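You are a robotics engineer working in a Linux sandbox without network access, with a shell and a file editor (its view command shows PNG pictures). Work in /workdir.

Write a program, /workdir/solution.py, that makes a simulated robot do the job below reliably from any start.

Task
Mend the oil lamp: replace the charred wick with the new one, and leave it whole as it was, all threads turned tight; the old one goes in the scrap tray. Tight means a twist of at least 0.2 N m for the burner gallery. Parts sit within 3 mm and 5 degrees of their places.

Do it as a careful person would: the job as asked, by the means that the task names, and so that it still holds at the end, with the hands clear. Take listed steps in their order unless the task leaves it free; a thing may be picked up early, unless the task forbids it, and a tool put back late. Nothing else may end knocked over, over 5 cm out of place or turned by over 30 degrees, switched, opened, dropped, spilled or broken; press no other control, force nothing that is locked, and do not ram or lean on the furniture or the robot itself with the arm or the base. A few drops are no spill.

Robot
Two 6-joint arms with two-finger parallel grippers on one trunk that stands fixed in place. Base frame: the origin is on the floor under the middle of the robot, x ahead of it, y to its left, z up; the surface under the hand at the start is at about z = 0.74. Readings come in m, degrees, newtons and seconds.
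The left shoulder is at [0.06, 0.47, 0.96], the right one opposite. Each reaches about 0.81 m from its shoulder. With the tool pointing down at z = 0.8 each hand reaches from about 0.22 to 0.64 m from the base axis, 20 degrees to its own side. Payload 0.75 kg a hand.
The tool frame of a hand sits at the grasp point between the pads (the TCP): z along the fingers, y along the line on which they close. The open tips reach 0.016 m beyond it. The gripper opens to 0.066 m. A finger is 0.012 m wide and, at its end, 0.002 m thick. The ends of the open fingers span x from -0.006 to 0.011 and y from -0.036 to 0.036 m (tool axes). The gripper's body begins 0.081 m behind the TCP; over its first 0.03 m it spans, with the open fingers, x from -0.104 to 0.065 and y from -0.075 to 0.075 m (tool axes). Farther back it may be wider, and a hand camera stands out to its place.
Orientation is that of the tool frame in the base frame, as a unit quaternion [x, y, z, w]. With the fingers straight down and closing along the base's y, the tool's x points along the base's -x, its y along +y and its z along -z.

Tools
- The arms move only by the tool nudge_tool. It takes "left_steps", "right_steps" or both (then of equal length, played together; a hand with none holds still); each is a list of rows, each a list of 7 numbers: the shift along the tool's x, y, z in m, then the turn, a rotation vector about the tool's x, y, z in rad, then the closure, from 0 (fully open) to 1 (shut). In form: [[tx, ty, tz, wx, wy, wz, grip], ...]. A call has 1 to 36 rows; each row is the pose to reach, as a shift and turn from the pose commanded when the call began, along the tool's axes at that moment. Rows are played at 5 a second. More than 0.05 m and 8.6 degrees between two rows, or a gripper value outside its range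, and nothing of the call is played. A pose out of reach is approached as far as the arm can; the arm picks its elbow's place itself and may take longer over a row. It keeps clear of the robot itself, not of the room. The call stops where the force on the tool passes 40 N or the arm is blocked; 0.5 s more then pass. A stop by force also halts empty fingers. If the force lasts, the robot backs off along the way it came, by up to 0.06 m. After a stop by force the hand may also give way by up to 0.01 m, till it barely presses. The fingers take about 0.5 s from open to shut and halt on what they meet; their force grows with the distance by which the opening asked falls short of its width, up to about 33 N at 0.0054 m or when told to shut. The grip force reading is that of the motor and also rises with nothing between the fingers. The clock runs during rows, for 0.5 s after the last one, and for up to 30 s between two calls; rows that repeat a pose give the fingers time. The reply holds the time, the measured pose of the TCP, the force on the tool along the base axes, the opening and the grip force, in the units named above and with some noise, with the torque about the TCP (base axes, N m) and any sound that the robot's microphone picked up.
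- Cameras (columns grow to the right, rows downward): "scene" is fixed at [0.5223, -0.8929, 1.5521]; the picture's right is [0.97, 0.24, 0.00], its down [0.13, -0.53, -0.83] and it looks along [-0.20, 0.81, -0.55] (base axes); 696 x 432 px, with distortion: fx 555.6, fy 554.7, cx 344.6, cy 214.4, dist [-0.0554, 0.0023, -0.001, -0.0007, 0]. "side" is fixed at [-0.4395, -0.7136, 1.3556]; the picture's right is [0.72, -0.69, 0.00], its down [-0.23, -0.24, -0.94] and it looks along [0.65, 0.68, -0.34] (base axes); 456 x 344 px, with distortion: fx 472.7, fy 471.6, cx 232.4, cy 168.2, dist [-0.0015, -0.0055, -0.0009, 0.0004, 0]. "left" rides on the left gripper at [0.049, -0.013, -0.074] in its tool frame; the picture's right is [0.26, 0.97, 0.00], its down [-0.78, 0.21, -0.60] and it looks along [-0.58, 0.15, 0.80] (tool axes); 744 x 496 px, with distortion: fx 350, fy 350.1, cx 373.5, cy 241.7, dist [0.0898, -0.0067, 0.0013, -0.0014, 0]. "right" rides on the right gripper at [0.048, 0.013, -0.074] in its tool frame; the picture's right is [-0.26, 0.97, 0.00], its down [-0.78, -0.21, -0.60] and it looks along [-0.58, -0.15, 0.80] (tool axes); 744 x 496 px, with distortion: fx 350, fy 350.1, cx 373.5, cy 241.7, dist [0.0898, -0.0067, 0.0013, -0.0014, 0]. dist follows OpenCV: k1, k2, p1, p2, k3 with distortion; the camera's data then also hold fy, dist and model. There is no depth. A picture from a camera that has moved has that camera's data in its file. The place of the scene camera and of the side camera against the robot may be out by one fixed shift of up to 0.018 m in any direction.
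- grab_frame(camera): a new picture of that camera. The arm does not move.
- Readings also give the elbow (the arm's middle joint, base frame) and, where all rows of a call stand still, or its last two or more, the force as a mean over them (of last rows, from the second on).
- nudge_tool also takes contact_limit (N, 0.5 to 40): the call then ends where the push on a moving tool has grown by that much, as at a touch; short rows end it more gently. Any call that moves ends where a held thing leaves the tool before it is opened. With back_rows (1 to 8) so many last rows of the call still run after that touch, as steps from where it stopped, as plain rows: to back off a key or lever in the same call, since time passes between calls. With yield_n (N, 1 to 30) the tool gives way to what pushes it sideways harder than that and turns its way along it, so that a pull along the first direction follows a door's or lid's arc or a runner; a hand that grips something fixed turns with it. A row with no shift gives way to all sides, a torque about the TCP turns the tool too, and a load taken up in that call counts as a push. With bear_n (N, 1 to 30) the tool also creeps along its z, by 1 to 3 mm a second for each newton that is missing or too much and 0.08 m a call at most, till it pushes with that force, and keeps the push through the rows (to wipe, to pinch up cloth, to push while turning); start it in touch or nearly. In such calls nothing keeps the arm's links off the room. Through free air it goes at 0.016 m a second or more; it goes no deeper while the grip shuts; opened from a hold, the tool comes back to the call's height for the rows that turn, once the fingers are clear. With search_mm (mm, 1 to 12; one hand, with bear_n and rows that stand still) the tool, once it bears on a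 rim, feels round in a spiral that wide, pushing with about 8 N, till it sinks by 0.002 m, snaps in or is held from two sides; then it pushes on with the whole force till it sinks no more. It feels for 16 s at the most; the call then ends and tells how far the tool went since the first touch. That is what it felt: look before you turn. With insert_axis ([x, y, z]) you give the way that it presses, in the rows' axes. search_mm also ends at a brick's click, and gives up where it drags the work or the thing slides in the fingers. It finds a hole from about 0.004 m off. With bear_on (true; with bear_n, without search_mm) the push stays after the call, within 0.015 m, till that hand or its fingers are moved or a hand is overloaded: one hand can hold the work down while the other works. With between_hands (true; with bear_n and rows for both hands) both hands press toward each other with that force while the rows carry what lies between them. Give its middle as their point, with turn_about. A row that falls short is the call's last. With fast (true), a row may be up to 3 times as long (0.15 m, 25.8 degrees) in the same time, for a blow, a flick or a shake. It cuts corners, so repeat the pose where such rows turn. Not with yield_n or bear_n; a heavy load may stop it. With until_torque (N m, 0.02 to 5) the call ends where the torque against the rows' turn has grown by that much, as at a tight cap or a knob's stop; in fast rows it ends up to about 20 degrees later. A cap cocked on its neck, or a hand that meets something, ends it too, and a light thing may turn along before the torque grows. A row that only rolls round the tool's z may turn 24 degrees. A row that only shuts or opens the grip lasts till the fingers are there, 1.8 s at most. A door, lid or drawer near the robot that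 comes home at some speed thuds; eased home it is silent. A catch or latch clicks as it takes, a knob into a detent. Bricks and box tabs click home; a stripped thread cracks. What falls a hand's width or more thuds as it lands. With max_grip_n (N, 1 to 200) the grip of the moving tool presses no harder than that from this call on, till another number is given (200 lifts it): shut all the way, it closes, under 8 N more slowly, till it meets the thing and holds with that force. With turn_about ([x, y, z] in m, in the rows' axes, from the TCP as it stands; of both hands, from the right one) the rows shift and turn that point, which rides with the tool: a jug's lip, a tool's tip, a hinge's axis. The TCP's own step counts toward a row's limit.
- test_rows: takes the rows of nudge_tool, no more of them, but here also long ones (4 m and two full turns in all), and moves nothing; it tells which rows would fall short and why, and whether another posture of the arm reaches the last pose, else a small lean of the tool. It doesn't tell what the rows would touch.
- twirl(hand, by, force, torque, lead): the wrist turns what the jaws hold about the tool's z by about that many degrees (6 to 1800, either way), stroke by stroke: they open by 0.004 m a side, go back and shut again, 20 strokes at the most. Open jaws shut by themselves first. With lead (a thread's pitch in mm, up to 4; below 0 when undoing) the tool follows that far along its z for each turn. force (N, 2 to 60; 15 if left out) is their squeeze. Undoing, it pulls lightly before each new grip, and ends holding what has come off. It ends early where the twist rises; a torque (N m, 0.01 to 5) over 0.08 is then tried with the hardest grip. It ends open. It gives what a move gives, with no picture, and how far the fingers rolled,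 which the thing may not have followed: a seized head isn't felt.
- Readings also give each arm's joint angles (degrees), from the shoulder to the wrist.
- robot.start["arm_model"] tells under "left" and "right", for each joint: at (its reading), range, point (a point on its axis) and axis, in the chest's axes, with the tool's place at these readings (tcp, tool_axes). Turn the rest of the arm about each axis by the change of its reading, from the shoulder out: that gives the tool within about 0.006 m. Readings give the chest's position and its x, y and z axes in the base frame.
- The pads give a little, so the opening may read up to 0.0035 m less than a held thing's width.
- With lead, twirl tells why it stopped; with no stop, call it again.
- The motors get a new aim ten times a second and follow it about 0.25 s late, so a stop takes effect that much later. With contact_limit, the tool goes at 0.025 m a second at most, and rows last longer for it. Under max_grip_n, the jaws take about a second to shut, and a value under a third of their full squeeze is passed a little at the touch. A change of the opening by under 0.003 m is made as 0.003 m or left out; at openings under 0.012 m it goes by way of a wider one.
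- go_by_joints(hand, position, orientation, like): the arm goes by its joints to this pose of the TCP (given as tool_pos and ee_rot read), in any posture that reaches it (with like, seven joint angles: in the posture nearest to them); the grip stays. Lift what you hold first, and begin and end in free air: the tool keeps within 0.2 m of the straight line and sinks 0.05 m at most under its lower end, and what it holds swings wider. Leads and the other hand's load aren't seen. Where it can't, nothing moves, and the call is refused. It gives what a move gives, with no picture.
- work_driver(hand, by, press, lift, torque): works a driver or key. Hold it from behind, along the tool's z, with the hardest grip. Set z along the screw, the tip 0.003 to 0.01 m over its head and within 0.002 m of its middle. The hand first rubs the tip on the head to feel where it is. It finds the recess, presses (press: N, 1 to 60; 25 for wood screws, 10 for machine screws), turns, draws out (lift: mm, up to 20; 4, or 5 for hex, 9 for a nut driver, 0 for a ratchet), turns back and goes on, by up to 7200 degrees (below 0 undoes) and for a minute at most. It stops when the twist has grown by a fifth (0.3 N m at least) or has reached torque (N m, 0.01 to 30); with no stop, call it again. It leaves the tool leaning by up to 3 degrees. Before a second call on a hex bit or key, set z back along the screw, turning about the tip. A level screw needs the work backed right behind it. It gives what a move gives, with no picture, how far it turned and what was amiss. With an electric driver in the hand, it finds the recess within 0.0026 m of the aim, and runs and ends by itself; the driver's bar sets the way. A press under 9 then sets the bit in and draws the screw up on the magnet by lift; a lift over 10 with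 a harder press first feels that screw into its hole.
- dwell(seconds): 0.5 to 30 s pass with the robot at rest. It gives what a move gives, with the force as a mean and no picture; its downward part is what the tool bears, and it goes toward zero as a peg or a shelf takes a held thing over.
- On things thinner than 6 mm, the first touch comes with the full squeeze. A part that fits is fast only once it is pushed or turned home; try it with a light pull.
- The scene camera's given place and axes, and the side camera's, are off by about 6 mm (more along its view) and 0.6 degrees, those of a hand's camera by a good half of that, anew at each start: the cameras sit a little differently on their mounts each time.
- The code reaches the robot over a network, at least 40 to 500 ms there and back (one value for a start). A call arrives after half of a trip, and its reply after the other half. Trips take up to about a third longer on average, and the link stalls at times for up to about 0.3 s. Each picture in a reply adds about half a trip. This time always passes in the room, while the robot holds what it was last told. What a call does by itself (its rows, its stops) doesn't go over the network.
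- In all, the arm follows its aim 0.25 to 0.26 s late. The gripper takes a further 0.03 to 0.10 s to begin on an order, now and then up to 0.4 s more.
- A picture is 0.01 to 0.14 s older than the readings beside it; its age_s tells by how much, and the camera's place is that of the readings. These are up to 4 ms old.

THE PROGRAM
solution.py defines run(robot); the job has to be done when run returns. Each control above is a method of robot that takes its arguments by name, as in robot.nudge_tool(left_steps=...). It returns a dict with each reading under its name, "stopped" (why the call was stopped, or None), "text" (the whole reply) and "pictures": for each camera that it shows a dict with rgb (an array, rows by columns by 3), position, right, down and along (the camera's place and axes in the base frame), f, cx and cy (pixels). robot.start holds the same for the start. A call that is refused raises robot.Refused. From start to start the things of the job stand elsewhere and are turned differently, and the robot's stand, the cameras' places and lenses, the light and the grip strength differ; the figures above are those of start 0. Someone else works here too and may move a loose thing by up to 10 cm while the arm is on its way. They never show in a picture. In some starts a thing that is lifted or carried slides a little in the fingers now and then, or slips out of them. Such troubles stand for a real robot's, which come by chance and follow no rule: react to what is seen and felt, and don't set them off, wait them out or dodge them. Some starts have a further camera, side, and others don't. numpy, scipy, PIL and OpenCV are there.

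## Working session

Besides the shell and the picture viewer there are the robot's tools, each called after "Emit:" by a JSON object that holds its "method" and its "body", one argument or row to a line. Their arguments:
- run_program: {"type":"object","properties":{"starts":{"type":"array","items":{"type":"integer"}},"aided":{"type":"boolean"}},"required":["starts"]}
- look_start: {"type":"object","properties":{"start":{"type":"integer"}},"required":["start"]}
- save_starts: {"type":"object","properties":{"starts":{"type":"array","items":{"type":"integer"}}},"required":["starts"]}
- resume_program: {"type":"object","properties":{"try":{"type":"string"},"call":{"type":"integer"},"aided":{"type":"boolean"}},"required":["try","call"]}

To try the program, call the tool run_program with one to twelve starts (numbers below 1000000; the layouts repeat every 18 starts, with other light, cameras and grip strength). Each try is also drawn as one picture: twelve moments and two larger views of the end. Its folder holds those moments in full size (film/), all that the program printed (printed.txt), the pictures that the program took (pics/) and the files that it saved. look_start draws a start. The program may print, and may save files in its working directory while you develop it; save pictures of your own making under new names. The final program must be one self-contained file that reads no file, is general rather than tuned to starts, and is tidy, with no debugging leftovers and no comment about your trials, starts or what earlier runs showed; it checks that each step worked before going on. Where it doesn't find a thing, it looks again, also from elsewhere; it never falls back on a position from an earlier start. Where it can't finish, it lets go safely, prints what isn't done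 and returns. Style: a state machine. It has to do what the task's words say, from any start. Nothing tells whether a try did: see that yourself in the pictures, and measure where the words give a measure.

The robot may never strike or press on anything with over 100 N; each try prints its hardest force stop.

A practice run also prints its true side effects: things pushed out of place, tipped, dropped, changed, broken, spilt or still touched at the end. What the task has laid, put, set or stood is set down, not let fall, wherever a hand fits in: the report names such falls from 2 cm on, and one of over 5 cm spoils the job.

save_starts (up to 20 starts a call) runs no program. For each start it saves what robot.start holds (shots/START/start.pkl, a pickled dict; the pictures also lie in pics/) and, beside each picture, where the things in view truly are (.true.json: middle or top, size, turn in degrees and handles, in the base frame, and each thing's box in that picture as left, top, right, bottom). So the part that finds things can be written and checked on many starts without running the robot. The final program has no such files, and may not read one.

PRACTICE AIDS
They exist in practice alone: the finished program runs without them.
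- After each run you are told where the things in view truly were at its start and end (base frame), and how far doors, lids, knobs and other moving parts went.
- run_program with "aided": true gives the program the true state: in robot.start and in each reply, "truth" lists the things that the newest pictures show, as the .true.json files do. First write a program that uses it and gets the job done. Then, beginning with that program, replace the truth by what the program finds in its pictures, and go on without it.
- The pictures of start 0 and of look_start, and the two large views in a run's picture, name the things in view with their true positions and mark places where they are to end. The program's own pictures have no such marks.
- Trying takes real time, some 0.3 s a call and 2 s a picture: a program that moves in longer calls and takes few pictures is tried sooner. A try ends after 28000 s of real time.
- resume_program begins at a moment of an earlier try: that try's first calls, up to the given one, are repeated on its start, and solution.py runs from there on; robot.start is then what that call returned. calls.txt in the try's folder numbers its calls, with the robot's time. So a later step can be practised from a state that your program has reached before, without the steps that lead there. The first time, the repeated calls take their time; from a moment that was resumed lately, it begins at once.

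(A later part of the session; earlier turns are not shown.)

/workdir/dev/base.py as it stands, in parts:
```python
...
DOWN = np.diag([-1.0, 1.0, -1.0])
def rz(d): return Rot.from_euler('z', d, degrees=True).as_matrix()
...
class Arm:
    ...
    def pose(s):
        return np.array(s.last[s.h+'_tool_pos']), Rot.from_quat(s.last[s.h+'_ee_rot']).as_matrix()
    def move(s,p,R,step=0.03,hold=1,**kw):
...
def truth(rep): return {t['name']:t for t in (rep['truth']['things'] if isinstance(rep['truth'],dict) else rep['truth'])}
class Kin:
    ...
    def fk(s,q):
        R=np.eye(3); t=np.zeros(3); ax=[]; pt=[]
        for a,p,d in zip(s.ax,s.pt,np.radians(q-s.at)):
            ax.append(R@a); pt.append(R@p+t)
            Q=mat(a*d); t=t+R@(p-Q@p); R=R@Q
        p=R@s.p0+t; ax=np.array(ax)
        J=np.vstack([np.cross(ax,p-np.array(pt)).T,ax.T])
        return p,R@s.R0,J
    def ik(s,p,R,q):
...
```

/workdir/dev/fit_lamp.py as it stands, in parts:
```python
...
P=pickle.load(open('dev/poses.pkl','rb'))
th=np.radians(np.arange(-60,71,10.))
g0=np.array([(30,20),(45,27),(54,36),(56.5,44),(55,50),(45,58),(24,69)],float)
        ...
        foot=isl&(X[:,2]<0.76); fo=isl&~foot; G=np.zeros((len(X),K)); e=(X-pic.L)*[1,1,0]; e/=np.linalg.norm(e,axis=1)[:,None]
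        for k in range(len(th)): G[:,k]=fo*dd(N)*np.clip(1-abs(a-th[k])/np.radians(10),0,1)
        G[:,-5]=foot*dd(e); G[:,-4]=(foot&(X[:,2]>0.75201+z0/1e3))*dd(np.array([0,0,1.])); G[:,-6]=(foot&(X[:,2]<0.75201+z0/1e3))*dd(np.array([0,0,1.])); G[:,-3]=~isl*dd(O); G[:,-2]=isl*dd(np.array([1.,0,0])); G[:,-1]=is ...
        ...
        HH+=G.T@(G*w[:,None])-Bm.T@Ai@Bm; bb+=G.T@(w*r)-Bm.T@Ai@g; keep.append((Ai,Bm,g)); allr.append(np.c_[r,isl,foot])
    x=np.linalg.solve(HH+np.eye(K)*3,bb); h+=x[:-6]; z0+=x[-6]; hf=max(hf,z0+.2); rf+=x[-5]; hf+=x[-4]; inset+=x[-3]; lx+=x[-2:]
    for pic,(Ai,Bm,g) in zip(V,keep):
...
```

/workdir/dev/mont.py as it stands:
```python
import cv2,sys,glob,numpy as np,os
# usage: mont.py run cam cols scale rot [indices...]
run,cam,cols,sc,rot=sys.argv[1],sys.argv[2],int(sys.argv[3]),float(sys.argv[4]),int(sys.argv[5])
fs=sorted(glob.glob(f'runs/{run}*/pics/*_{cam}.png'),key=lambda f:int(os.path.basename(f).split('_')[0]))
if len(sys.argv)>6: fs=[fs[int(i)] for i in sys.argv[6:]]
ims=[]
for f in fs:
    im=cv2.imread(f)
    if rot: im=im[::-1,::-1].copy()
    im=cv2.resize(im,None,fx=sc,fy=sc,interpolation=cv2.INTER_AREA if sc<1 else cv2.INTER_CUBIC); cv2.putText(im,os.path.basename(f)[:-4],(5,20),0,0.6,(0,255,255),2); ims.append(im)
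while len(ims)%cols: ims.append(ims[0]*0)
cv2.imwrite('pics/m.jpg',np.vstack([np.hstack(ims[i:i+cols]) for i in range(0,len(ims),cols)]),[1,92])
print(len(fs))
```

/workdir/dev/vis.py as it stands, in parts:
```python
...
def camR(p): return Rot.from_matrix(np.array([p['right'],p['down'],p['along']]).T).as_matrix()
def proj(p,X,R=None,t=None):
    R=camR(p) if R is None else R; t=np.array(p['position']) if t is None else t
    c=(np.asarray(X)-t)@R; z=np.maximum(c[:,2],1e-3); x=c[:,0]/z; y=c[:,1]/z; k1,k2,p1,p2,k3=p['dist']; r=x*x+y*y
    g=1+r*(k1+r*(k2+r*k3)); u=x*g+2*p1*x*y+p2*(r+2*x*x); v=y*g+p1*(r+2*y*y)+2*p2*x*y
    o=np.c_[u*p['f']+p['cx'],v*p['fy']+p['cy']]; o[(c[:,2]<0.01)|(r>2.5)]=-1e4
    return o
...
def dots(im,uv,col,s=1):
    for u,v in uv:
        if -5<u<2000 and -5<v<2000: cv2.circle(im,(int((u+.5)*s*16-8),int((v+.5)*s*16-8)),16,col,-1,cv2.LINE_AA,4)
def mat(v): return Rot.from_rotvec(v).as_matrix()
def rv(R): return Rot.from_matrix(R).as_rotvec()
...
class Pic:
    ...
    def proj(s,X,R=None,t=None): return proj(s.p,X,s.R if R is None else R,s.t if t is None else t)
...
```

```bash
cd /workdir; python3 - <<'E'
s=open('dev/fit_lamp.py').read()
a=s.index('th=np.radians'); b=s.index('V=[]\n')
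s=s[:a]+'''
th=range(8); h=np.array([25.,57.5,42,10,48.5,62,4,71]); rf=54.5; hf=4.; z0=3.; inset=8.; lx=np.zeros(2)
def fillet(a,b,c,r,n):
    a,b,c=map(np.array,(a,b,c)); u=(a-b)/np.linalg.norm(a-b); v=(c-b)/np.linalg.norm(c-b); al=np.arccos(u@v); o=b+(u+v)/np.linalg.norm(u+v)*r/np.sin(al/2)
    p=b+u*r/np.tan(al/2)-o; a0=np.arctan2(p[1],p[0]); t=a0+np.linspace(0,np.pi-al,n); return [tuple(x) for x in o+r*np.c_[np.cos(t),np.sin(t)]]
def fount(h,n=5):
    A,B,C,D=(44,h[0]),(h[1],h[2]),(h[4],h[5]),(23,h[7]); return [A]+fillet(A,B,C,h[3],n)+fillet(B,C,D,h[6],n-1)+[D]
def sup(h,a): return (np.c_[np.cos(a),np.sin(a)]@np.array(fount(h)).T).max(1)
def prof(): return [(0,z0),(rf,z0),(rf,hf),(36,18)]+fount(h)+[(22,87),(0,87)]
'''+s[b:]
s=s.replace("np.clip(1-abs(a-th[k])/np.radians(10),0,1)","(sup(h+0.01*np.eye(8)[k],a)-sup(h,a))/0.01").replace("np.eye(K)*3","np.eye(K)*1")
open('dev/fit_lamp.py','w').write(s)
E
python3 dev/fit_lamp.py | tail -4
cat > /tmp/u.py <<'E'
exec(open('dev/base.py').read()); exec(open('dev/vis.py').read())
P=pickle.load(open('dev/poses2.pkl','rb'))
def skew(v): return np.array([[0,-v[2],v[1]],[v[2],0,-v[0]],[-v[1],v[0],0]])
def grav(k,q):
    R=np.eye(3); t=np.zeros(3); ax=[]; pt=[]
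    for a,p,d in zip(k.ax,k.pt,np.radians(q-k.at)):
        ax.append(R@a); pt.append(R@p+t); Q=mat(a*d); t=t+R@(p-Q@p); R=R@Q
    tcp=R@k.p0+t; Rt=R@k.R0
    ms=[(1,0.8,(pt[1]+pt[2])/2),(2,0.35,(pt[2]+pt[3])/2),(3,0.4,(pt[3]+pt[4])/2),(4,0.12,(pt[4]+pt[5])/2),(5,0.6,tcp-0.11*Rt[:,2])]
    return np.array([sum(m*9.81*np.cross(c-pt[j],[0,0,-1])@ax[j] for l,m,c in ms if l>=j) for j in range(6)])
for s in (0,4,8):
    st,log=pickle.load(open(f'runs/004_start{s}/log.pkl','rb'))
    for hand in ('left',):
        k=Kin(st,hand); D=[]
        for (h,cp,cR,rep,f),(R,t,cov) in zip(log,P[s]):
            if h!=hand: continue
            p=f['pictures'][h]; q=np.array(rep[h+'_joint angles'])[k.idx]; fp,fR,J=k.fk(q); R0=camR(p); t0=np.array(p['position'])
            Jc=J.copy(); Jc[:3]+=np.cross(J[3:].T,t0-fp).T
            e=np.r_[t-t0,rv(R@R0.T)]; qc,_=k.ik(cp,cR,q)
            W=np.linalg.cholesky(np.linalg.inv(cov*0.3**2+np.diag([1e-4]*3+[3e-4]*3)**2)).T
            F=dict(off=Jc,tool=np.block([[fR,0*fR],[0*fR,fR]]),sag=(Jc*grav(k,q))[:,1:5],back=Jc*np.tanh((qc-q)/0.1),base=np.block([[np.eye(3),-skew(t0-k.pt[1])],[0*fR,np.eye(3)]]),gain=Jc*np.radians(q-k.at),sgn=(Jc*np.tanh(grav(k,q)/0.05))[:,3:5])
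            D.append((e,W,F))
        for names in (['off'],['off','tool'],['off','tool','sag'],['off','tool','sag','back'],['off','tool','sag','base'],['off','tool','sag','gain'],['off','tool','sag','sgn'],['off','tool','sag','gain','base','back']):
            A=np.vstack([W@np.hstack([F[n] for n in names]) for e,W,F in D]); b=np.hstack([W@e for e,W,F in D]); w=np.ones(len(b))
            for it in range(5):
                x=np.linalg.solve(A.T@(A*w[:,None])+np.eye(A.shape[1])/0.03**2,A.T@(w*b)); w=1/(1+((b-A@x)/4)**2)
            r=np.array([e-np.hstack([F[n] for n in names])@x for e,W,F in D])
            print(s,names,'chi %.2f'%np.sqrt(np.mean(w*(b-A@x)**2)),np.round(np.median(abs(r[:,:3]),0)*1e3,2),np.round(np.degrees(np.median(abs(r[:,3:]),0)),2))
            if names==['off','tool','sag','back']: print('   ',np.round(np.degrees(x[:6]),2),np.round(x[6:9]*1e3,1),np.round(np.degrees(x[9:12]),2),np.round(np.degrees(x[12:]),2))
E
python3 /tmp/u.py
```

```text
3.345692154623128 54.63467564416094 4.182698033138361 8.037691338986436 [ 0.0134 -0.0645] [np.float64(0.08), np.float64(0.204), np.float64(0.181)]
3.3601699707372132 54.6405114985813 4.155185144851161 8.039088116888404 [ 0.0133 -0.0662] [np.float64(0.078), np.float64(0.201), np.float64(0.18)]
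[22.9989 57.8411 44.2128 10.4371 49.2778 62.5585  7.8656 70.1761]
[[0.0, 3.4], [54.6, 3.4], [54.6, 4.2], [36.0, 18.0], [44.0, 23.0], [54.7, 39.4], [55.8, 41.7], [56.3, 44.3], [56.2, 47.0], [55.4, 49.5], [50.8, 59.3], [49.6, 61.2], [47.9, 62.6], [45.8, 63.6], [23.0, 70.2], [22.0, 87.0], [0.0, 87.0]]
0 ['off'] chi 2.58 [0.49 1.56 0.43] [0.1  0.06 0.05]
0 ['off', 'tool'] chi 2.09 [0.34 0.47 0.22] [0.05 0.03 0.04]
0 ['off', 'tool', 'sag'] chi 2.03 [0.27 0.47 0.16] [0.04 0.04 0.05]
0 ['off', 'tool', 'sag', 'back'] chi 2.02 [0.29 0.5  0.17] [0.04 0.04 0.05]
    [ 0.66 -0.53  0.73 -0.92 -1.19  1.8 ] [-1.6  2.6  2.7] [ 0.2   0.08 -0.64] [ 0.   -0.07  0.36 -0.18  0.03  0.   -0.01  0.01 -0.01  0.01]
0 ['off', 'tool', 'sag', 'base'] chi 1.60 [0.22 0.29 0.28] [0.03 0.05 0.02]
0 ['off', 'tool', 'sag', 'gain'] chi 1.98 [0.29 0.42 0.13] [0.04 0.05 0.04]
0 ['off', 'tool', 'sag', 'sgn'] chi 2.03 [0.26 0.48 0.17] [0.04 0.04 0.05]
0 ['off', 'tool', 'sag', 'gain', 'base', 'back'] chi 1.50 [0.12 0.24 0.27] [0.03 0.03 0.02]
4 ['off'] chi 3.00 [1.72 2.48 2.11] [0.05 0.09 0.06]
4 ['off', 'tool'] chi 2.29 [0.25 0.59 0.63] [0.04 0.05 0.04]
4 ['off', 'tool', 'sag'] chi 2.20 [0.31 0.64 0.31] [0.05 0.06 0.03]
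4 ['off', 'tool', 'sag', 'back'] chi 2.18 [0.3  0.58 0.3 ] [0.05 0.06 0.03]
    [ 0.36 -1.3   1.07  0.15 -1.57  2.77] [ 8.1 -2.7 -7.1] [-0.05 -0.11 -1.67] [ 0.07 -0.1   0.7   0.34  0.02  0.   -0.    0.01  0.02  0.  ]
4 ['off', 'tool', 'sag', 'base'] chi 1.39 [0.23 0.18 0.22] [0.02 0.05 0.02]
4 ['off', 'tool', 'sag', 'gain'] chi 2.18 [0.28 0.6  0.41] [0.04 0.08 0.04]
4 ['off', 'tool', 'sag', 'sgn'] chi 2.19 [0.28 0.71 0.34] [0.05 0.06 0.04]
4 ['off', 'tool', 'sag', 'gain', 'base', 'back'] chi 1.36 [0.25 0.17 0.22] [0.03 0.05 0.02]
8 ['off'] chi 3.05 [1.11 1.62 1.36] [0.05 0.07 0.06]
8 ['off', 'tool'] chi 2.56 [0.31 0.91 1.  ] [0.08 0.05 0.02]
8 ['off', 'tool', 'sag'] chi 2.35 [0.15 0.7  0.42] [0.07 0.06 0.03]
8 ['off', 'tool', 'sag', 'back'] chi 2.35 [0.18 0.68 0.43] [0.05 0.06 0.03]
    [-1.02  1.75 -1.34  1.43  3.61 -0.34] [ 1.9  5.3 -5.4] [ 0.06 -0.13  1.84] [-0.16 -0.03 -1.02  0.06 -0.01 -0.   -0.01  0.06 -0.03 -0.01]
8 ['off', 'tool', 'sag', 'base'] chi 1.62 [0.19 0.19 0.14] [0.03 0.05 0.02]
8 ['off', 'tool', 'sag', 'gain'] chi 2.25 [0.41 0.63 0.43] [0.07 0.07 0.02]
8 ['off', 'tool', 'sag', 'sgn'] chi 2.33 [0.14 0.7  0.42] [0.07 0.05 0.03]
8 ['off', 'tool', 'sag', 'gain', 'base', 'back'] chi 1.55 [0.18 0.22 0.17] [0.03 0.03 0.03]
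```

```bash
cd /workdir
cat > dev/e1.py <<'E'
def run(robot):
    T=truth(robot.start)
    L=np.array(T['oil lamp']['centre']); L[2]=0
    log=[]; a=Arm(robot,'left'); k=Kin(robot.start,'left'); h='left'
    def qs(rep): 
        p,R=a.pose(); return k.ik(p,R,np.array(rep[h+'_joint angles'])[k.idx])[0]
    P=L+[-0.03,0.22,0.90]; R=rz(-40)@DOWN
    a.move([P[0],P[1],1.05],R)
    a.last=robot.go_by_joints(hand=h,position=list(P),orientation=list(Rot.from_matrix(R).as_quat())); a.cp,a.cR=P.copy(),R.copy(); print(a.last['text'][:300])
    pics=[]
    for g in (0,0.25,0.5,0.75,1,0):
        a.grip=g; a.move(P,R,hold=4); pics.append((g,a.last,robot.grab_frame(camera=h)))
    for P in (P,np.array([0.30,0.0,0.95])+[L[0]-0.36,0.3,0],np.array([0.40,0.05,0.9])+[L[0]-0.36,0.23,0]):
        a.move(P,R,hold=2); q0,_=k.ik(P,R,k.at)
        seq=list(np.arange(0,2.01,0.25))+list(np.arange(1.75,-2.01,-0.25))+list(np.arange(-1.75,0.01,0.25))+[0,0,0,2,2,2,-2,-2,-2,0,0]
        for s in seq:
            qc=q0+s*np.array([1,1,1,1,1,1.]); p,Rr,_=k.fk(qc); a.move(p,Rr,hold=2); log.append((qc,a.last))
    pickle.dump((robot.start,log,pics),open('log.pkl','wb'))
E
cat dev/base.py dev/e1.py > solution.py
```

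```text
(no output)
```

Emit:
{"method": "run_program", "body": {
  "starts": [0,8],
  "aided": true
}}

```text
start 0: the program ran to its end; ended at 192 s after 149 calls; force stops 0; side effects: none; picture: runs/005_start0/film.png
truly, at the start (base frame, m): new wick middle [0.366, 0.013, 0.772], turned 107.0 degrees; wick tube middle [0.36, 0.125, 0.862], turned -90.0 degrees; flame spreader middle [0.36, 0.125, 0.882], turned -90.0 degrees; lamp chimney middle [0.36, 0.125, 0.926], turned -90.0 degrees; burner gallery middle [0.36, 0.125, 0.856], turned -90.0 degrees; charred wick middle [0.36, 0.125, 0.864], turned -90.0 degrees; lamp scrap top [0.39, -0.125, 0.756], turned -90.0 degrees; oil lamp middle [0.36, 0.125, 0.816], turned -90.0 degrees; scrap tray middle [0.39, -0.125, 0.761], turned -90.0 degrees; leaflet middle [0.589, 0.157, 0.873], turned -89.0 degrees; parts board middle [0.32, 0.125, 0.746], turned -90.0 degrees
truly, at the end (base frame, m): new wick middle [0.366, 0.013, 0.772], turned 107.0 degrees; wick tube middle [0.36, 0.125, 0.862], turned -90.0 degrees; flame spreader middle [0.36, 0.125, 0.882], turned -90.0 degrees; lamp chimney middle [0.36, 0.125, 0.926], turned -90.0 degrees; burner gallery middle [0.36, 0.125, 0.856], turned -90.0 degrees; charred wick middle [0.36, 0.125, 0.864], turned -90.0 degrees; lamp scrap top [0.39, -0.125, 0.756], turned -90.0 degrees; oil lamp middle [0.36, 0.125, 0.816], turned -90.0 degrees; leaflet middle [0.589, 0.157, 0.873], turned -89.0 degrees; parts board middle [0.32, 0.125, 0.746], turned -90.0 degrees; scrap tray middle [0.39, -0.125, 0.761], turned -90.0 degrees; yellow t-shirt middle [0.824, 0.286, 0.775], its own corners (two of the hem, then the upper outer ends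) [[0.848, 0.226, 0.741], [0.801, 0.277, 0.741], [0.835, 0.392, 0.741], [0.863, 0.311, 0.741]], the middle of its top edge [0.845, 0.302, 0.817], 17% lying open
time: 3.5
left_tool_pos: [0.3302, 0.3451, 0.9016]
left_ee_rot: [0.342, 0.94, 0.0, 0.0]
left_ft_force: [1.1, -0.3, 1.6]
left_ft_torque: [0.03, 0.08, -0.02]
left_finger_gap: 0.066
left_finger_force: 0.0
left_joint angles: [24.8, -2.8, 0.0, 125.3, -0.1, 57.6, -15.1]
left_elbow: [0.101, 0.4511, 1.2629]

start 8: the program ran to its end; ended at 205 s after 149 calls; force stops 0; side effects: none; picture: runs/005_start8/film.png
truly, at the start (base frame, m): new wick middle [0.36, 0.025, 0.772], turned -90.0 degrees; wick tube middle [0.41, 0.175, 0.862], turned -90.0 degrees; flame spreader middle [0.41, 0.175, 0.882], turned -90.0 degrees; lamp chimney middle [0.41, 0.175, 0.926], turned -90.0 degrees; burner gallery middle [0.41, 0.175, 0.856], turned -90.0 degrees; charred wick middle [0.41, 0.175, 0.864], turned -90.0 degrees; lamp scrap top [0.44, -0.075, 0.756], turned -90.0 degrees; oil lamp middle [0.41, 0.175, 0.816], turned -90.0 degrees; scrap tray middle [0.44, -0.075, 0.761], turned -90.0 degrees; parts board middle [0.37, 0.175, 0.746], turned -90.0 degrees; leaflet middle [0.647, 0.093, 0.873], turned -91.0 degrees
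truly, at the end (base frame, m): new wick middle [0.36, 0.025, 0.772], turned -90.0 degrees; wick tube middle [0.41, 0.175, 0.862], turned -90.0 degrees; flame spreader middle [0.41, 0.175, 0.882], turned -90.0 degrees; lamp chimney middle [0.41, 0.175, 0.926], turned -90.0 degrees; burner gallery middle [0.41, 0.175, 0.856], turned -90.0 degrees; charred wick middle [0.41, 0.175, 0.864], turned -90.0 degrees; lamp scrap top [0.44, -0.075, 0.756], turned -90.0 degrees; oil lamp middle [0.41, 0.175, 0.816], turned -90.0 degrees; parts board middle [0.37, 0.175, 0.746], turned -90.0 degrees; leaflet middle [0.647, 0.093, 0.873], turned -91.0 degrees; scrap tray middle [0.44, -0.075, 0.761], turned -90.0 degrees; yellow t-shirt middle [0.874, 0.336, 0.775], its own corners (two of the hem, then the upper outer ends) [[0.898, 0.276, 0.741], [0.851, 0.327, 0.741], [0.885, 0.442, 0.741], [0.913, 0.361, 0.741]], the middle of its top edge [0.895, 0.352, 0.817], 17% lying open
time: 3.6
left_tool_pos: [0.3806, 0.3955, 0.901]
left_ee_rot: [0.34, 0.94, 0.0, 0.001]
left_ft_force: [0.6, -1.2, 2.9]
left_ft_torque: [-0.04, 0.08, 0.02]
left_finger_gap: 0.0661
left_finger_force: 0.0
left_joint angles: [13.1, 2.5, 0.0, 118.9, 0.1, 58.5, -26.8]
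left_elbow: [0.1311, 0.4542, 1.257]
r
```

```bash
cd /workdir; cat > /tmp/u.py <<'E'
exec(open('dev/base.py').read())
for s in (0,8):
    st,log,pics=pickle.load(open(f'runs/005_start{s}/log.pkl','rb')); k=Kin(st,'left'); h='left'
    print([(g,r['left_finger_gap'],r['left_finger_force']) for g,r,f in pics])
    D=[]
    for qc,rep in log:
        q=np.array(rep[h+'_joint angles'])[k.idx]; p,R,J=k.fk(q); F=np.r_[rep[h+'_ft_force'],rep[h+'_ft_torque']]
        q2=k.ik(np.array(rep[h+'_tool_pos']),Rot.from_quat(rep[h+'_ee_rot']).as_matrix(),q)[0]
        D.append(np.r_[qc,q2,J.T@F,q])
    D=np.array(D)
    if s==0:
        for d in D[:44]: print(np.round(d[0]-D[0,0],2),np.round(d[:6]-d[6:12],2),np.round(d[12:18],2))
    for b in range(3):
        E=D[44*b:44*b+44]; e=E[:,:6]-E[:,6:12]
        print('q',np.round(E[0,:6]),'up',np.round(np.median(e[[7,8,31,32]],0),2),'dn',np.round(np.median(e[18:25],0),2), 'kp',np.round([np.polyfit(e[:,j],E[:,12+j],1) for j in range(6)],2).T.tolist())
E
python3 /tmp/u.py;  python3 dev/mont.py 005_start0 left 3 0.8 1 1 3 5
```

```text
[(0, 0.066, 0.1), (0.25, 0.0499, 0.1), (0.5, 0.033, 0.1), (0.75, 0.0161, 0.0), (1, 0.0, 25.8), (0, 0.0657, 0.1)]
0.0 [ 0.02 -0.34 -0.15 -0.05  0.03  0.04] [ 0.15 -0.08  0.01  0.12  0.13  0.01]
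0.25 [ 0.19 -0.07 -0.02  0.03  0.05  0.08] [-0.05 -0.24  0.1  -0.04  0.19 -0.01]
0.5 [ 0.05  0.12 -0.02  0.07  0.05  0.05] [-0.15  0.04  0.42 -0.07  0.13  0.01]
0.75 [-0.11  0.21 -0.03  0.12  0.28 -0.  ] [-0.   -0.9  -1.24 -0.03 -0.36 -0.02]
1.0 [ 0.23  0.08  0.14 -0.01  0.1   0.2 ] [ 0.05 -0.65 -0.48 -0.03  0.   -0.05]
1.25 [ 0.19 -0.01  0.21  0.14  0.19  0.1 ] [-0.19 -0.67 -0.78 -0.11 -0.23 -0.  ]
1.5 [0.07 0.04 0.12 0.26 0.19 0.06] [ 0.07 -0.73 -0.53 -0.02 -0.02 -0.03]
1.75 [0.21 0.05 0.18 0.13 0.1  0.41] [-0.29 -0.52 -0.65 -0.21 -0.19 -0.02]
2.0 [ 0.09 -0.16  0.24  0.18  0.1  -0.06] [ 0.13 -0.59 -0.89  0.1  -0.27  0.02]
1.75 [-0.08 -0.38 -0.11 -0.04  0.03 -0.11] [ 0.27 -0.27 -0.67  0.16 -0.21 -0.02]
1.5 [-0.24 -0.58 -0.42  0.   -0.14 -0.42] [0.11 0.2  0.57 0.1  0.32 0.01]
1.25 [-0.17 -0.88 -0.56 -0.04 -0.23 -0.36] [0.13 0.23 0.45 0.1  0.29 0.01]
1.0 [-0.15 -1.08 -0.85 -0.16  0.18  0.05] [ 0.18  0.22 -0.15  0.16 -0.12  0.01]
0.75 [-0.16 -1.35 -0.81 -0.08 -0.13 -0.14] [0.1  0.73 0.64 0.09 0.03 0.01]
0.5 [-0.15 -1.55 -0.77  0.02 -0.29 -0.22] [ 0.2   0.52  0.47  0.15  0.12 -0.  ]
0.25 [-0.1  -1.77 -0.83 -0.29 -0.29 -0.13] [0.12 0.83 0.71 0.09 0.06 0.02]
0.0 [-0.24 -1.82 -0.84 -0.15 -0.09 -0.02] [-0.    0.91  0.8   0.01  0.12 -0.01]
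-0.25 [-0.14 -1.64 -0.89 -0.15 -0.07  0.05] [0.04 1.18 0.93 0.01 0.05 0.  ]
-0.5 [ 0.   -1.61 -0.69 -0.16 -0.02  0.06] [-0.29  0.75  0.49 -0.16 -0.06 -0.  ]
-0.75 [-0.28 -1.88 -0.64  0.03 -0.24 -0.21] [-0.29  0.8   0.81 -0.13  0.2   0.02]
-1.0 [-0.11 -1.82 -0.6   0.14 -0.19 -0.24] [-0.43  0.58  0.18 -0.21 -0.12 -0.  ]
-1.25 [-0.04 -1.82 -0.79 -0.21 -0.16 -0.01] [ 0.01  1.01  0.8  -0.03  0.02 -0.03]
-1.5 [-0.07 -1.77 -0.88 -0.25  0.15 -0.16] [ 0.05  0.64  0.37  0.09 -0.04  0.04]
-1.75 [-0.08 -1.73 -0.73 -0.06  0.01  0.1 ] [-0.12  0.82  0.54 -0.07 -0.07  0.02]
-2.0 [-0.25 -1.82 -0.57  0.13 -0.25 -0.04] [-0.08  0.64  0.18 -0.01 -0.11  0.03]
-1.75 [ 0.08 -1.6  -0.24  0.1  -0.05  0.08] [-0.18  0.48 -0.73 -0.15 -0.61 -0.02]
-1.5 [ 0.18 -1.36 -0.02 -0.05  0.13  0.25] [-0.11 -0.23 -0.85 -0.07 -0.5  -0.02]
-1.25 [ 0.05 -1.05 -0.14  0.06  0.35  0.2 ] [-0.28 -0.31 -1.04 -0.18 -0.44  0.01]
-1.0 [ 0.19 -0.79 -0.02  0.03  0.51  0.02] [ 0.14 -0.56 -1.46  0.06 -0.71 -0.01]
-0.75 [ 0.2  -0.58  0.21 -0.03  0.14  0.05] [ 0.08 -0.27 -0.54 -0.   -0.29 -0.01]
-0.5 [ 0.24 -0.28 -0.14  0.05  0.5   0.18] [ 0.05 -0.43 -0.77 -0.04 -0.34 -0.02]
-0.25 [ 0.05 -0.06 -0.1   0.11  0.3   0.21] [-0.07 -0.21 -0.36 -0.02 -0.2   0.  ]
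0.0 [ 0.03 -0.15  0.04 -0.11  0.35  0.08] [-0.04 -0.47 -0.4   0.03 -0.1   0.01]
0.0 [-0.06 -0.14 -0.06  0.01  0.32 -0.08] [ 0.13 -0.51 -0.24  0.1   0.03  0.02]
0.0 [-0.06 -0.18 -0.06 -0.    0.24 -0.08] [ 0.07 -0.52 -0.39  0.06 -0.05  0.02]
0.0 [ 0.02 -0.16 -0.13 -0.14  0.3   0.08] [ 0.1  -0.49 -0.27  0.06 -0.   -0.  ]
2.0 [ 0.1  -0.03  0.02  0.1   0.42  0.36] [ 0.11 -0.66 -0.89 -0.04 -0.31 -0.08]
2.0 [ 0.09 -0.   -0.08  0.1   0.5   0.35] [-0.23 -0.49 -0.46 -0.23 -0.1  -0.04]
2.0 [ 0.12 -0.04 -0.04  0.09  0.38  0.39] [-0.13 -0.49 -0.5  -0.1  -0.09 -0.01]
-2.0 [-0.24 -1.76 -0.79 -0.15 -0.2  -0.13] [0.04 0.77 0.61 0.05 0.08 0.03]
-2.0 [-0.3  -1.73 -0.72  0.   -0.2  -0.27] [0.2  0.72 0.75 0.15 0.2  0.02]
-2.0 [-0.26 -1.68 -0.72  0.01 -0.13 -0.24] [-0.09  0.68  0.27 -0.05 -0.11 -0.01]
0.0 [-0.03 -0.03  0.2   0.16  0.05  0.13] [-0.06 -0.64 -0.76 -0.09 -0.25 -0.03]
0.0 [-0.04 -0.07  0.16  0.15  0.02  0.12] [-0.21 -0.55 -0.41 -0.16 -0.07 -0.02]
q [ 25.  -3. 125.  -0.  57. -15.] up [ 0.07 -0.1   0.11  0.12  0.2   0.14] dn [-0.08 -1.82 -0.69 -0.06 -0.16 -0.04] kp [[-0.17, -0.73, -1.37, -0.37, -0.54, -0.07], [-0.02, -0.55, -0.52, -0.01, -0.05, -0.0]]
q [ 35.  -8. 121.   0.  67.  -5.] up [ 0.04 -0.04 -0.03  0.12  0.33 -0.05] dn [-0.26 -1.67 -1.    0.05  0.04 -0.26] kp [[-0.23, -0.72, -1.11, -0.27, -0.58, -0.01], [-0.02, -0.51, -0.62, -0.01, 0.05, -0.0]]
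q [ 29.  13. 105.  -0.  62. -11.] up [ 0.08 -0.2  -0.16  0.1   0.38  0.06] dn [-0.16 -2.26 -0.83 -0.15 -0.02 -0.03] kp [[-0.4, -0.57, -1.63, -0.19, -0.79, -0.06], [-0.04, -0.53, -0.79, -0.01, 0.07, -0.0]]
[(0, 0.0661, 0.1), (0.25, 0.0501, 0.1), (0.5, 0.033, 0.0), (0.75, 0.016, 0.1), (1, 0.0, 26.2), (0, 0.0658, 0.2)]
q [ 13.   3. 119.  -0.  58. -27.] up [ 0.05 -0.05  0.18  0.16 -0.07 -0.07] dn [-0.11 -1.74 -0.61 -0.13 -0.38 -0.11] kp [[-0.31, -0.71, -1.44, -0.27, -0.41, -0.06], [0.03, -0.52, -0.31, 0.01, -0.1, -0.0]]
q [ 30.  -0. 112.  -0.  68. -10.] up [ 0.24 -0.08 -0.05  0.13  0.19  0.28] dn [-0.11 -1.82 -0.61 -0.04 -0.4  -0.19] kp [[-0.22, -0.66, -1.52, -0.31, -0.72, -0.04], [0.05, -0.42, -0.32, 0.04, -0.14, 0.0]]
q [ 26.  20.  94.  -0.  66. -14.] up [ 0.18 -0.3  -0.12  0.05  0.33  0.08] dn [-0.07 -2.44 -0.58 -0.11 -0.17 -0.04] kp [[-0.14, -0.66, -1.52, -0.19, -0.73, -0.04], [0.0, -0.64, -0.35, -0.0, -0.01, -0.01]]
3
```

View /workdir/pics/m.jpg

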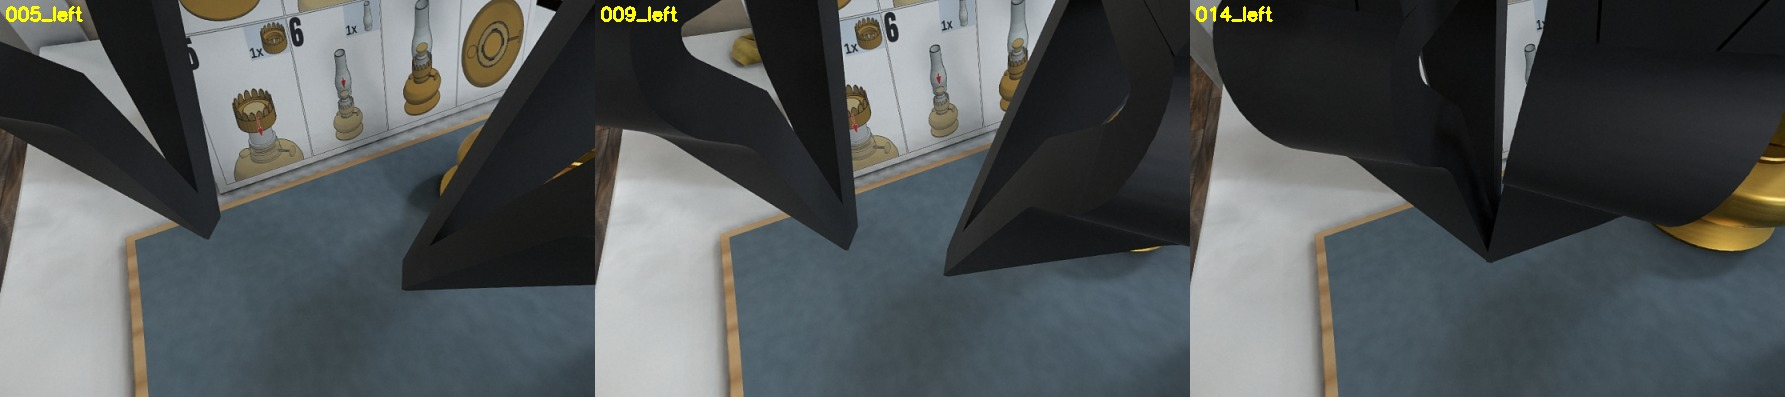

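```bash
cd /workdir; cat > /tmp/u.py <<'E'
exec(open('dev/base.py').read())
st,log,pics=pickle.load(open(f'runs/005_start0/log.pkl','rb')); k=Kin(st,'left'); h='left'
for qc,rep in log[88:132]:
    q=np.array(rep[h+'_joint angles'])[k.idx]; p,R,J=k.fk(qc); d=np.array(rep[h+'_tool_pos'])-p; f=(p-k.pt[1])*[1,1,0]; f/=np.linalg.norm(f)
    print('%5.2f'%(qc[0]-log[88][0][0]),np.round(qc-q,2),np.round(1e3*np.array([d@f,d@np.cross([0,0,1],f),d[2]]),1), np.round(1e3*(k.fk(q)[0]-rep[h+'_tool_pos']),1))
E
python3 /tmp/u.py
```

```text
 0.00 [-0.39 -0.17 -0.96  0.1   0.07 -0.33] [-5.4 -2.4 -5.7] [-0.2  0.2  0.2]
 0.25 [-0.14 -0.22 -0.61  0.05  0.32  0.02] [-3.  -0.8 -4. ] [ 0.2 -0.1 -0.3]
 0.50 [-0.09 -0.27 -0.36 -0.    0.17 -0.03] [-1.9 -0.8 -3.3] [ 0.2  0.1 -0.1]
 0.75 [ 0.06 -0.22 -0.21 -0.05  0.42  0.12] [ 0.2  0.3 -2.6] [-0.3  0.1  0.2]
 1.00 [ 0.01 -0.17 -0.06  0.2   0.37  0.07] [ 1.1  0.3 -1. ] [-0.1  0.5 -0.4]
 1.25 [ 0.16 -0.22 -0.01  0.15  0.22 -0.08] [ 0.4  1.  -1.6] [0.3 0.4 0.1]
 1.50 [ 0.01 -0.17 -0.26  0.1   0.17 -0.13] [-0.9  0.6 -2.1] [-0.3  0.  -0.1]
 1.75 [ 0.16 -0.12 -0.21  0.05  0.42  0.12] [ 0.6  1.  -1.5] [-0.3  0.5 -0.2]
 2.00 [ 0.01  0.03 -0.16  0.2   0.57  0.07] [ 0.7  0.5 -1.2] [0.4 0.  0.5]
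 1.75 [-0.14 -0.32 -0.51 -0.05  0.32 -0.18] [-2.1 -1.4 -3.8] [-0.2  0.5 -0.4]
 1.50 [-0.29 -0.57 -0.66 -0.    0.07 -0.43] [-4.9 -1.6 -6.6] [ 0.1 -0.4  0.2]
 1.25 [-0.34 -0.82 -0.81  0.15 -0.08 -0.18] [-6.1 -1.7 -8.6] [-0.3  0.1 -0.1]
 1.00 [-0.09 -1.07 -0.76 -0.1  -0.03  0.07] [ -6.2  -1.2 -10.4] [0.1 0.2 0.2]
 0.75 [-0.24 -1.32 -0.91 -0.05 -0.08 -0.08] [ -7.1  -1.8 -12.6] [-0.4  0.2  0. ]
 0.50 [-0.19 -1.57 -0.96 -0.1   0.37 -0.23] [ -6.5  -1.8 -14.5] [ 0.1  0.2 -0.2]
 0.25 [ 0.06 -1.82 -0.81 -0.15  0.02  0.02] [ -6.7  -0.4 -15.4] [-0.2  0.5 -0.4]
 0.00 [-0.19 -1.97 -0.86 -0.2   0.07 -0.23] [ -7.2  -1.5 -17.2] [-0.3 -0.3  0.1]
-0.25 [-0.14 -2.22 -0.71 -0.15 -0.08  0.12] [ -7.2  -1.3 -18.6] [ 0.1 -0.1  0.3]
-0.50 [-0.09 -2.07 -0.96 -0.2   0.17  0.17] [ -7.2  -1.1 -18.7] [-0.3  0.   0.2]
-0.75 [-0.24 -2.22 -1.01  0.05  0.02  0.02] [ -8.1  -1.4 -20.3] [-0.2  0.1  0.3]
-1.00 [-0.19 -2.17 -0.96 -0.1  -0.03 -0.03] [ -7.7  -1.6 -19.4] [-0.2  0.1 -0.2]
-1.25 [-0.04 -2.22 -0.81 -0.25  0.02 -0.08] [ -7.   -1.3 -19.7] [0.3 0.2 0.4]
-1.50 [-0.19 -2.37 -0.76 -0.1  -0.23 -0.23] [ -6.9  -1.8 -20.1] [-0.2  0.5 -0.2]
-1.75 [-0.04 -2.22 -0.91 -0.25 -0.08 -0.18] [ -7.1  -0.9 -20.3] [-0.3  0.1  0.2]
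-2.00 [-0.19 -2.37 -0.76 -0.1  -0.13 -0.03] [ -6.5  -1.5 -20.6] [-0.2  0.  -0. ]
-1.75 [-0.04 -2.02 -0.51  0.25  0.22  0.02] [ -3.6   1.  -17. ] [-0.4 -0.3  0.3]
-1.50 [ 0.11 -1.77 -0.26  0.1   0.47 -0.13] [ -1.5   1.2 -14. ] [ 0.1 -0.1  0.4]
-1.25 [ 0.26 -1.52 -0.21 -0.05  0.52  0.02] [ -0.3   1.8 -11.3] [-0.4  0.1 -0.3]
-1.00 [ 0.11 -1.27 -0.16  0.2   0.27 -0.13] [-1.2  0.7 -9.4] [ 0.4  0.6 -0.2]
-0.75 [ 0.16 -0.92 -0.01  0.15  0.12  0.12] [-0.1  1.4 -6.5] [-0.2  0.3  0.1]
-0.50 [ 0.21 -0.67 -0.26  0.2   0.37  0.37] [-0.8  1.8 -6.3] [0.  0.3 0.5]
-0.25 [ 0.06 -0.42 -0.21  0.15  0.32  0.02] [-0.8  0.7 -4.1] [0.3 0.  0.3]
 0.00 [ 0.21 -0.27 -0.06  0.1   0.17  0.17] [ 0.2  1.8 -1.6] [-0.3  0.1 -0.5]
 0.00 [ 0.21 -0.27 -0.06  0.1   0.17  0.17] [-0.1  1.8 -2. ] [ 0.  -0.  -0.1]
 0.00 [ 0.21 -0.27 -0.16  0.1   0.17  0.17] [-0.3  1.8 -2.3] [-0.3  0.1 -0.3]
 0.00 [ 0.21 -0.27 -0.16  0.1   0.17  0.17] [-0.6  1.7 -2.6] [-0.  0.  0.]
 2.00 [ 0.31  0.03 -0.06 -0.    0.37  0.27] [ 0.7  1.6 -0.6] [0.5 0.3 0.4]
 2.00 [ 0.31 -0.07 -0.16 -0.    0.37  0.27] [ 0.2  1.5 -1. ] [ 0.2  0.5 -0.2]
 2.00 [ 0.21 -0.07 -0.16 -0.    0.37  0.27] [-0.1  1.4 -1.3] [ 0.2 -0.2  0.1]
-2.00 [-0.19 -2.27 -0.86  0.2   0.07 -0.23] [ -6.4  -0.6 -20.2] [-0.   0.  -0.2]
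-2.00 [-0.19 -2.17 -0.76  0.2   0.07 -0.23] [ -6.1  -0.5 -19.7] [ 0.2 -0.3  0.5]
-2.00 [ 0.01 -2.17 -0.76  0.1   0.07  0.07] [ -5.6   0.4 -19. ] [-0.1  0.1 -0.2]
 0.00 [ 0.21 -0.17  0.04 -0.    0.27  0.27] [ 1.6  1.2 -0.5] [-0.4  0.5 -0.5]
 0.00 [ 0.21 -0.17  0.04 -0.    0.27  0.27] [ 1.2  1.2 -0.9] [-0.   0.3 -0.1]
```

```bash
cd /workdir; cat > /tmp/u.py <<'E'
exec(open('dev/vis.py').read())
st,log,pics=pickle.load(open(f'runs/005_start0/log.pkl','rb')); ims=[]
for i in (0,2):
    g,rep,f=pics[i]; p=f['pictures']['left']; R=Rot.from_quat(rep['left_ee_rot']).as_matrix(); t=np.array(rep['left_tool_pos']); gap=rep['left_finger_gap']
    im=np.clip(255*(p['rgb'][:,:,::-1]/255.)**0.5,0,255).astype(np.uint8); im=cv2.resize(im,None,fx=4,fy=4,interpolation=cv2.INTER_CUBIC)
    for sg in (-1,1):
        X=np.array([[x,sg*gap/2,z] for x in np.arange(-6,6.1,2)/1e3 for z in (0.016,0.008,0)]); dots(im,proj(p,X@R.T+t),(0,255,0),4)
    ims.append(im[4*120:4*270,4*170:4*560][::-1,::-1])
cv2.imwrite('pics/m.jpg',np.vstack(ims),[1,93])
E
python3 /tmp/u.py
```

```text
(no output)
```

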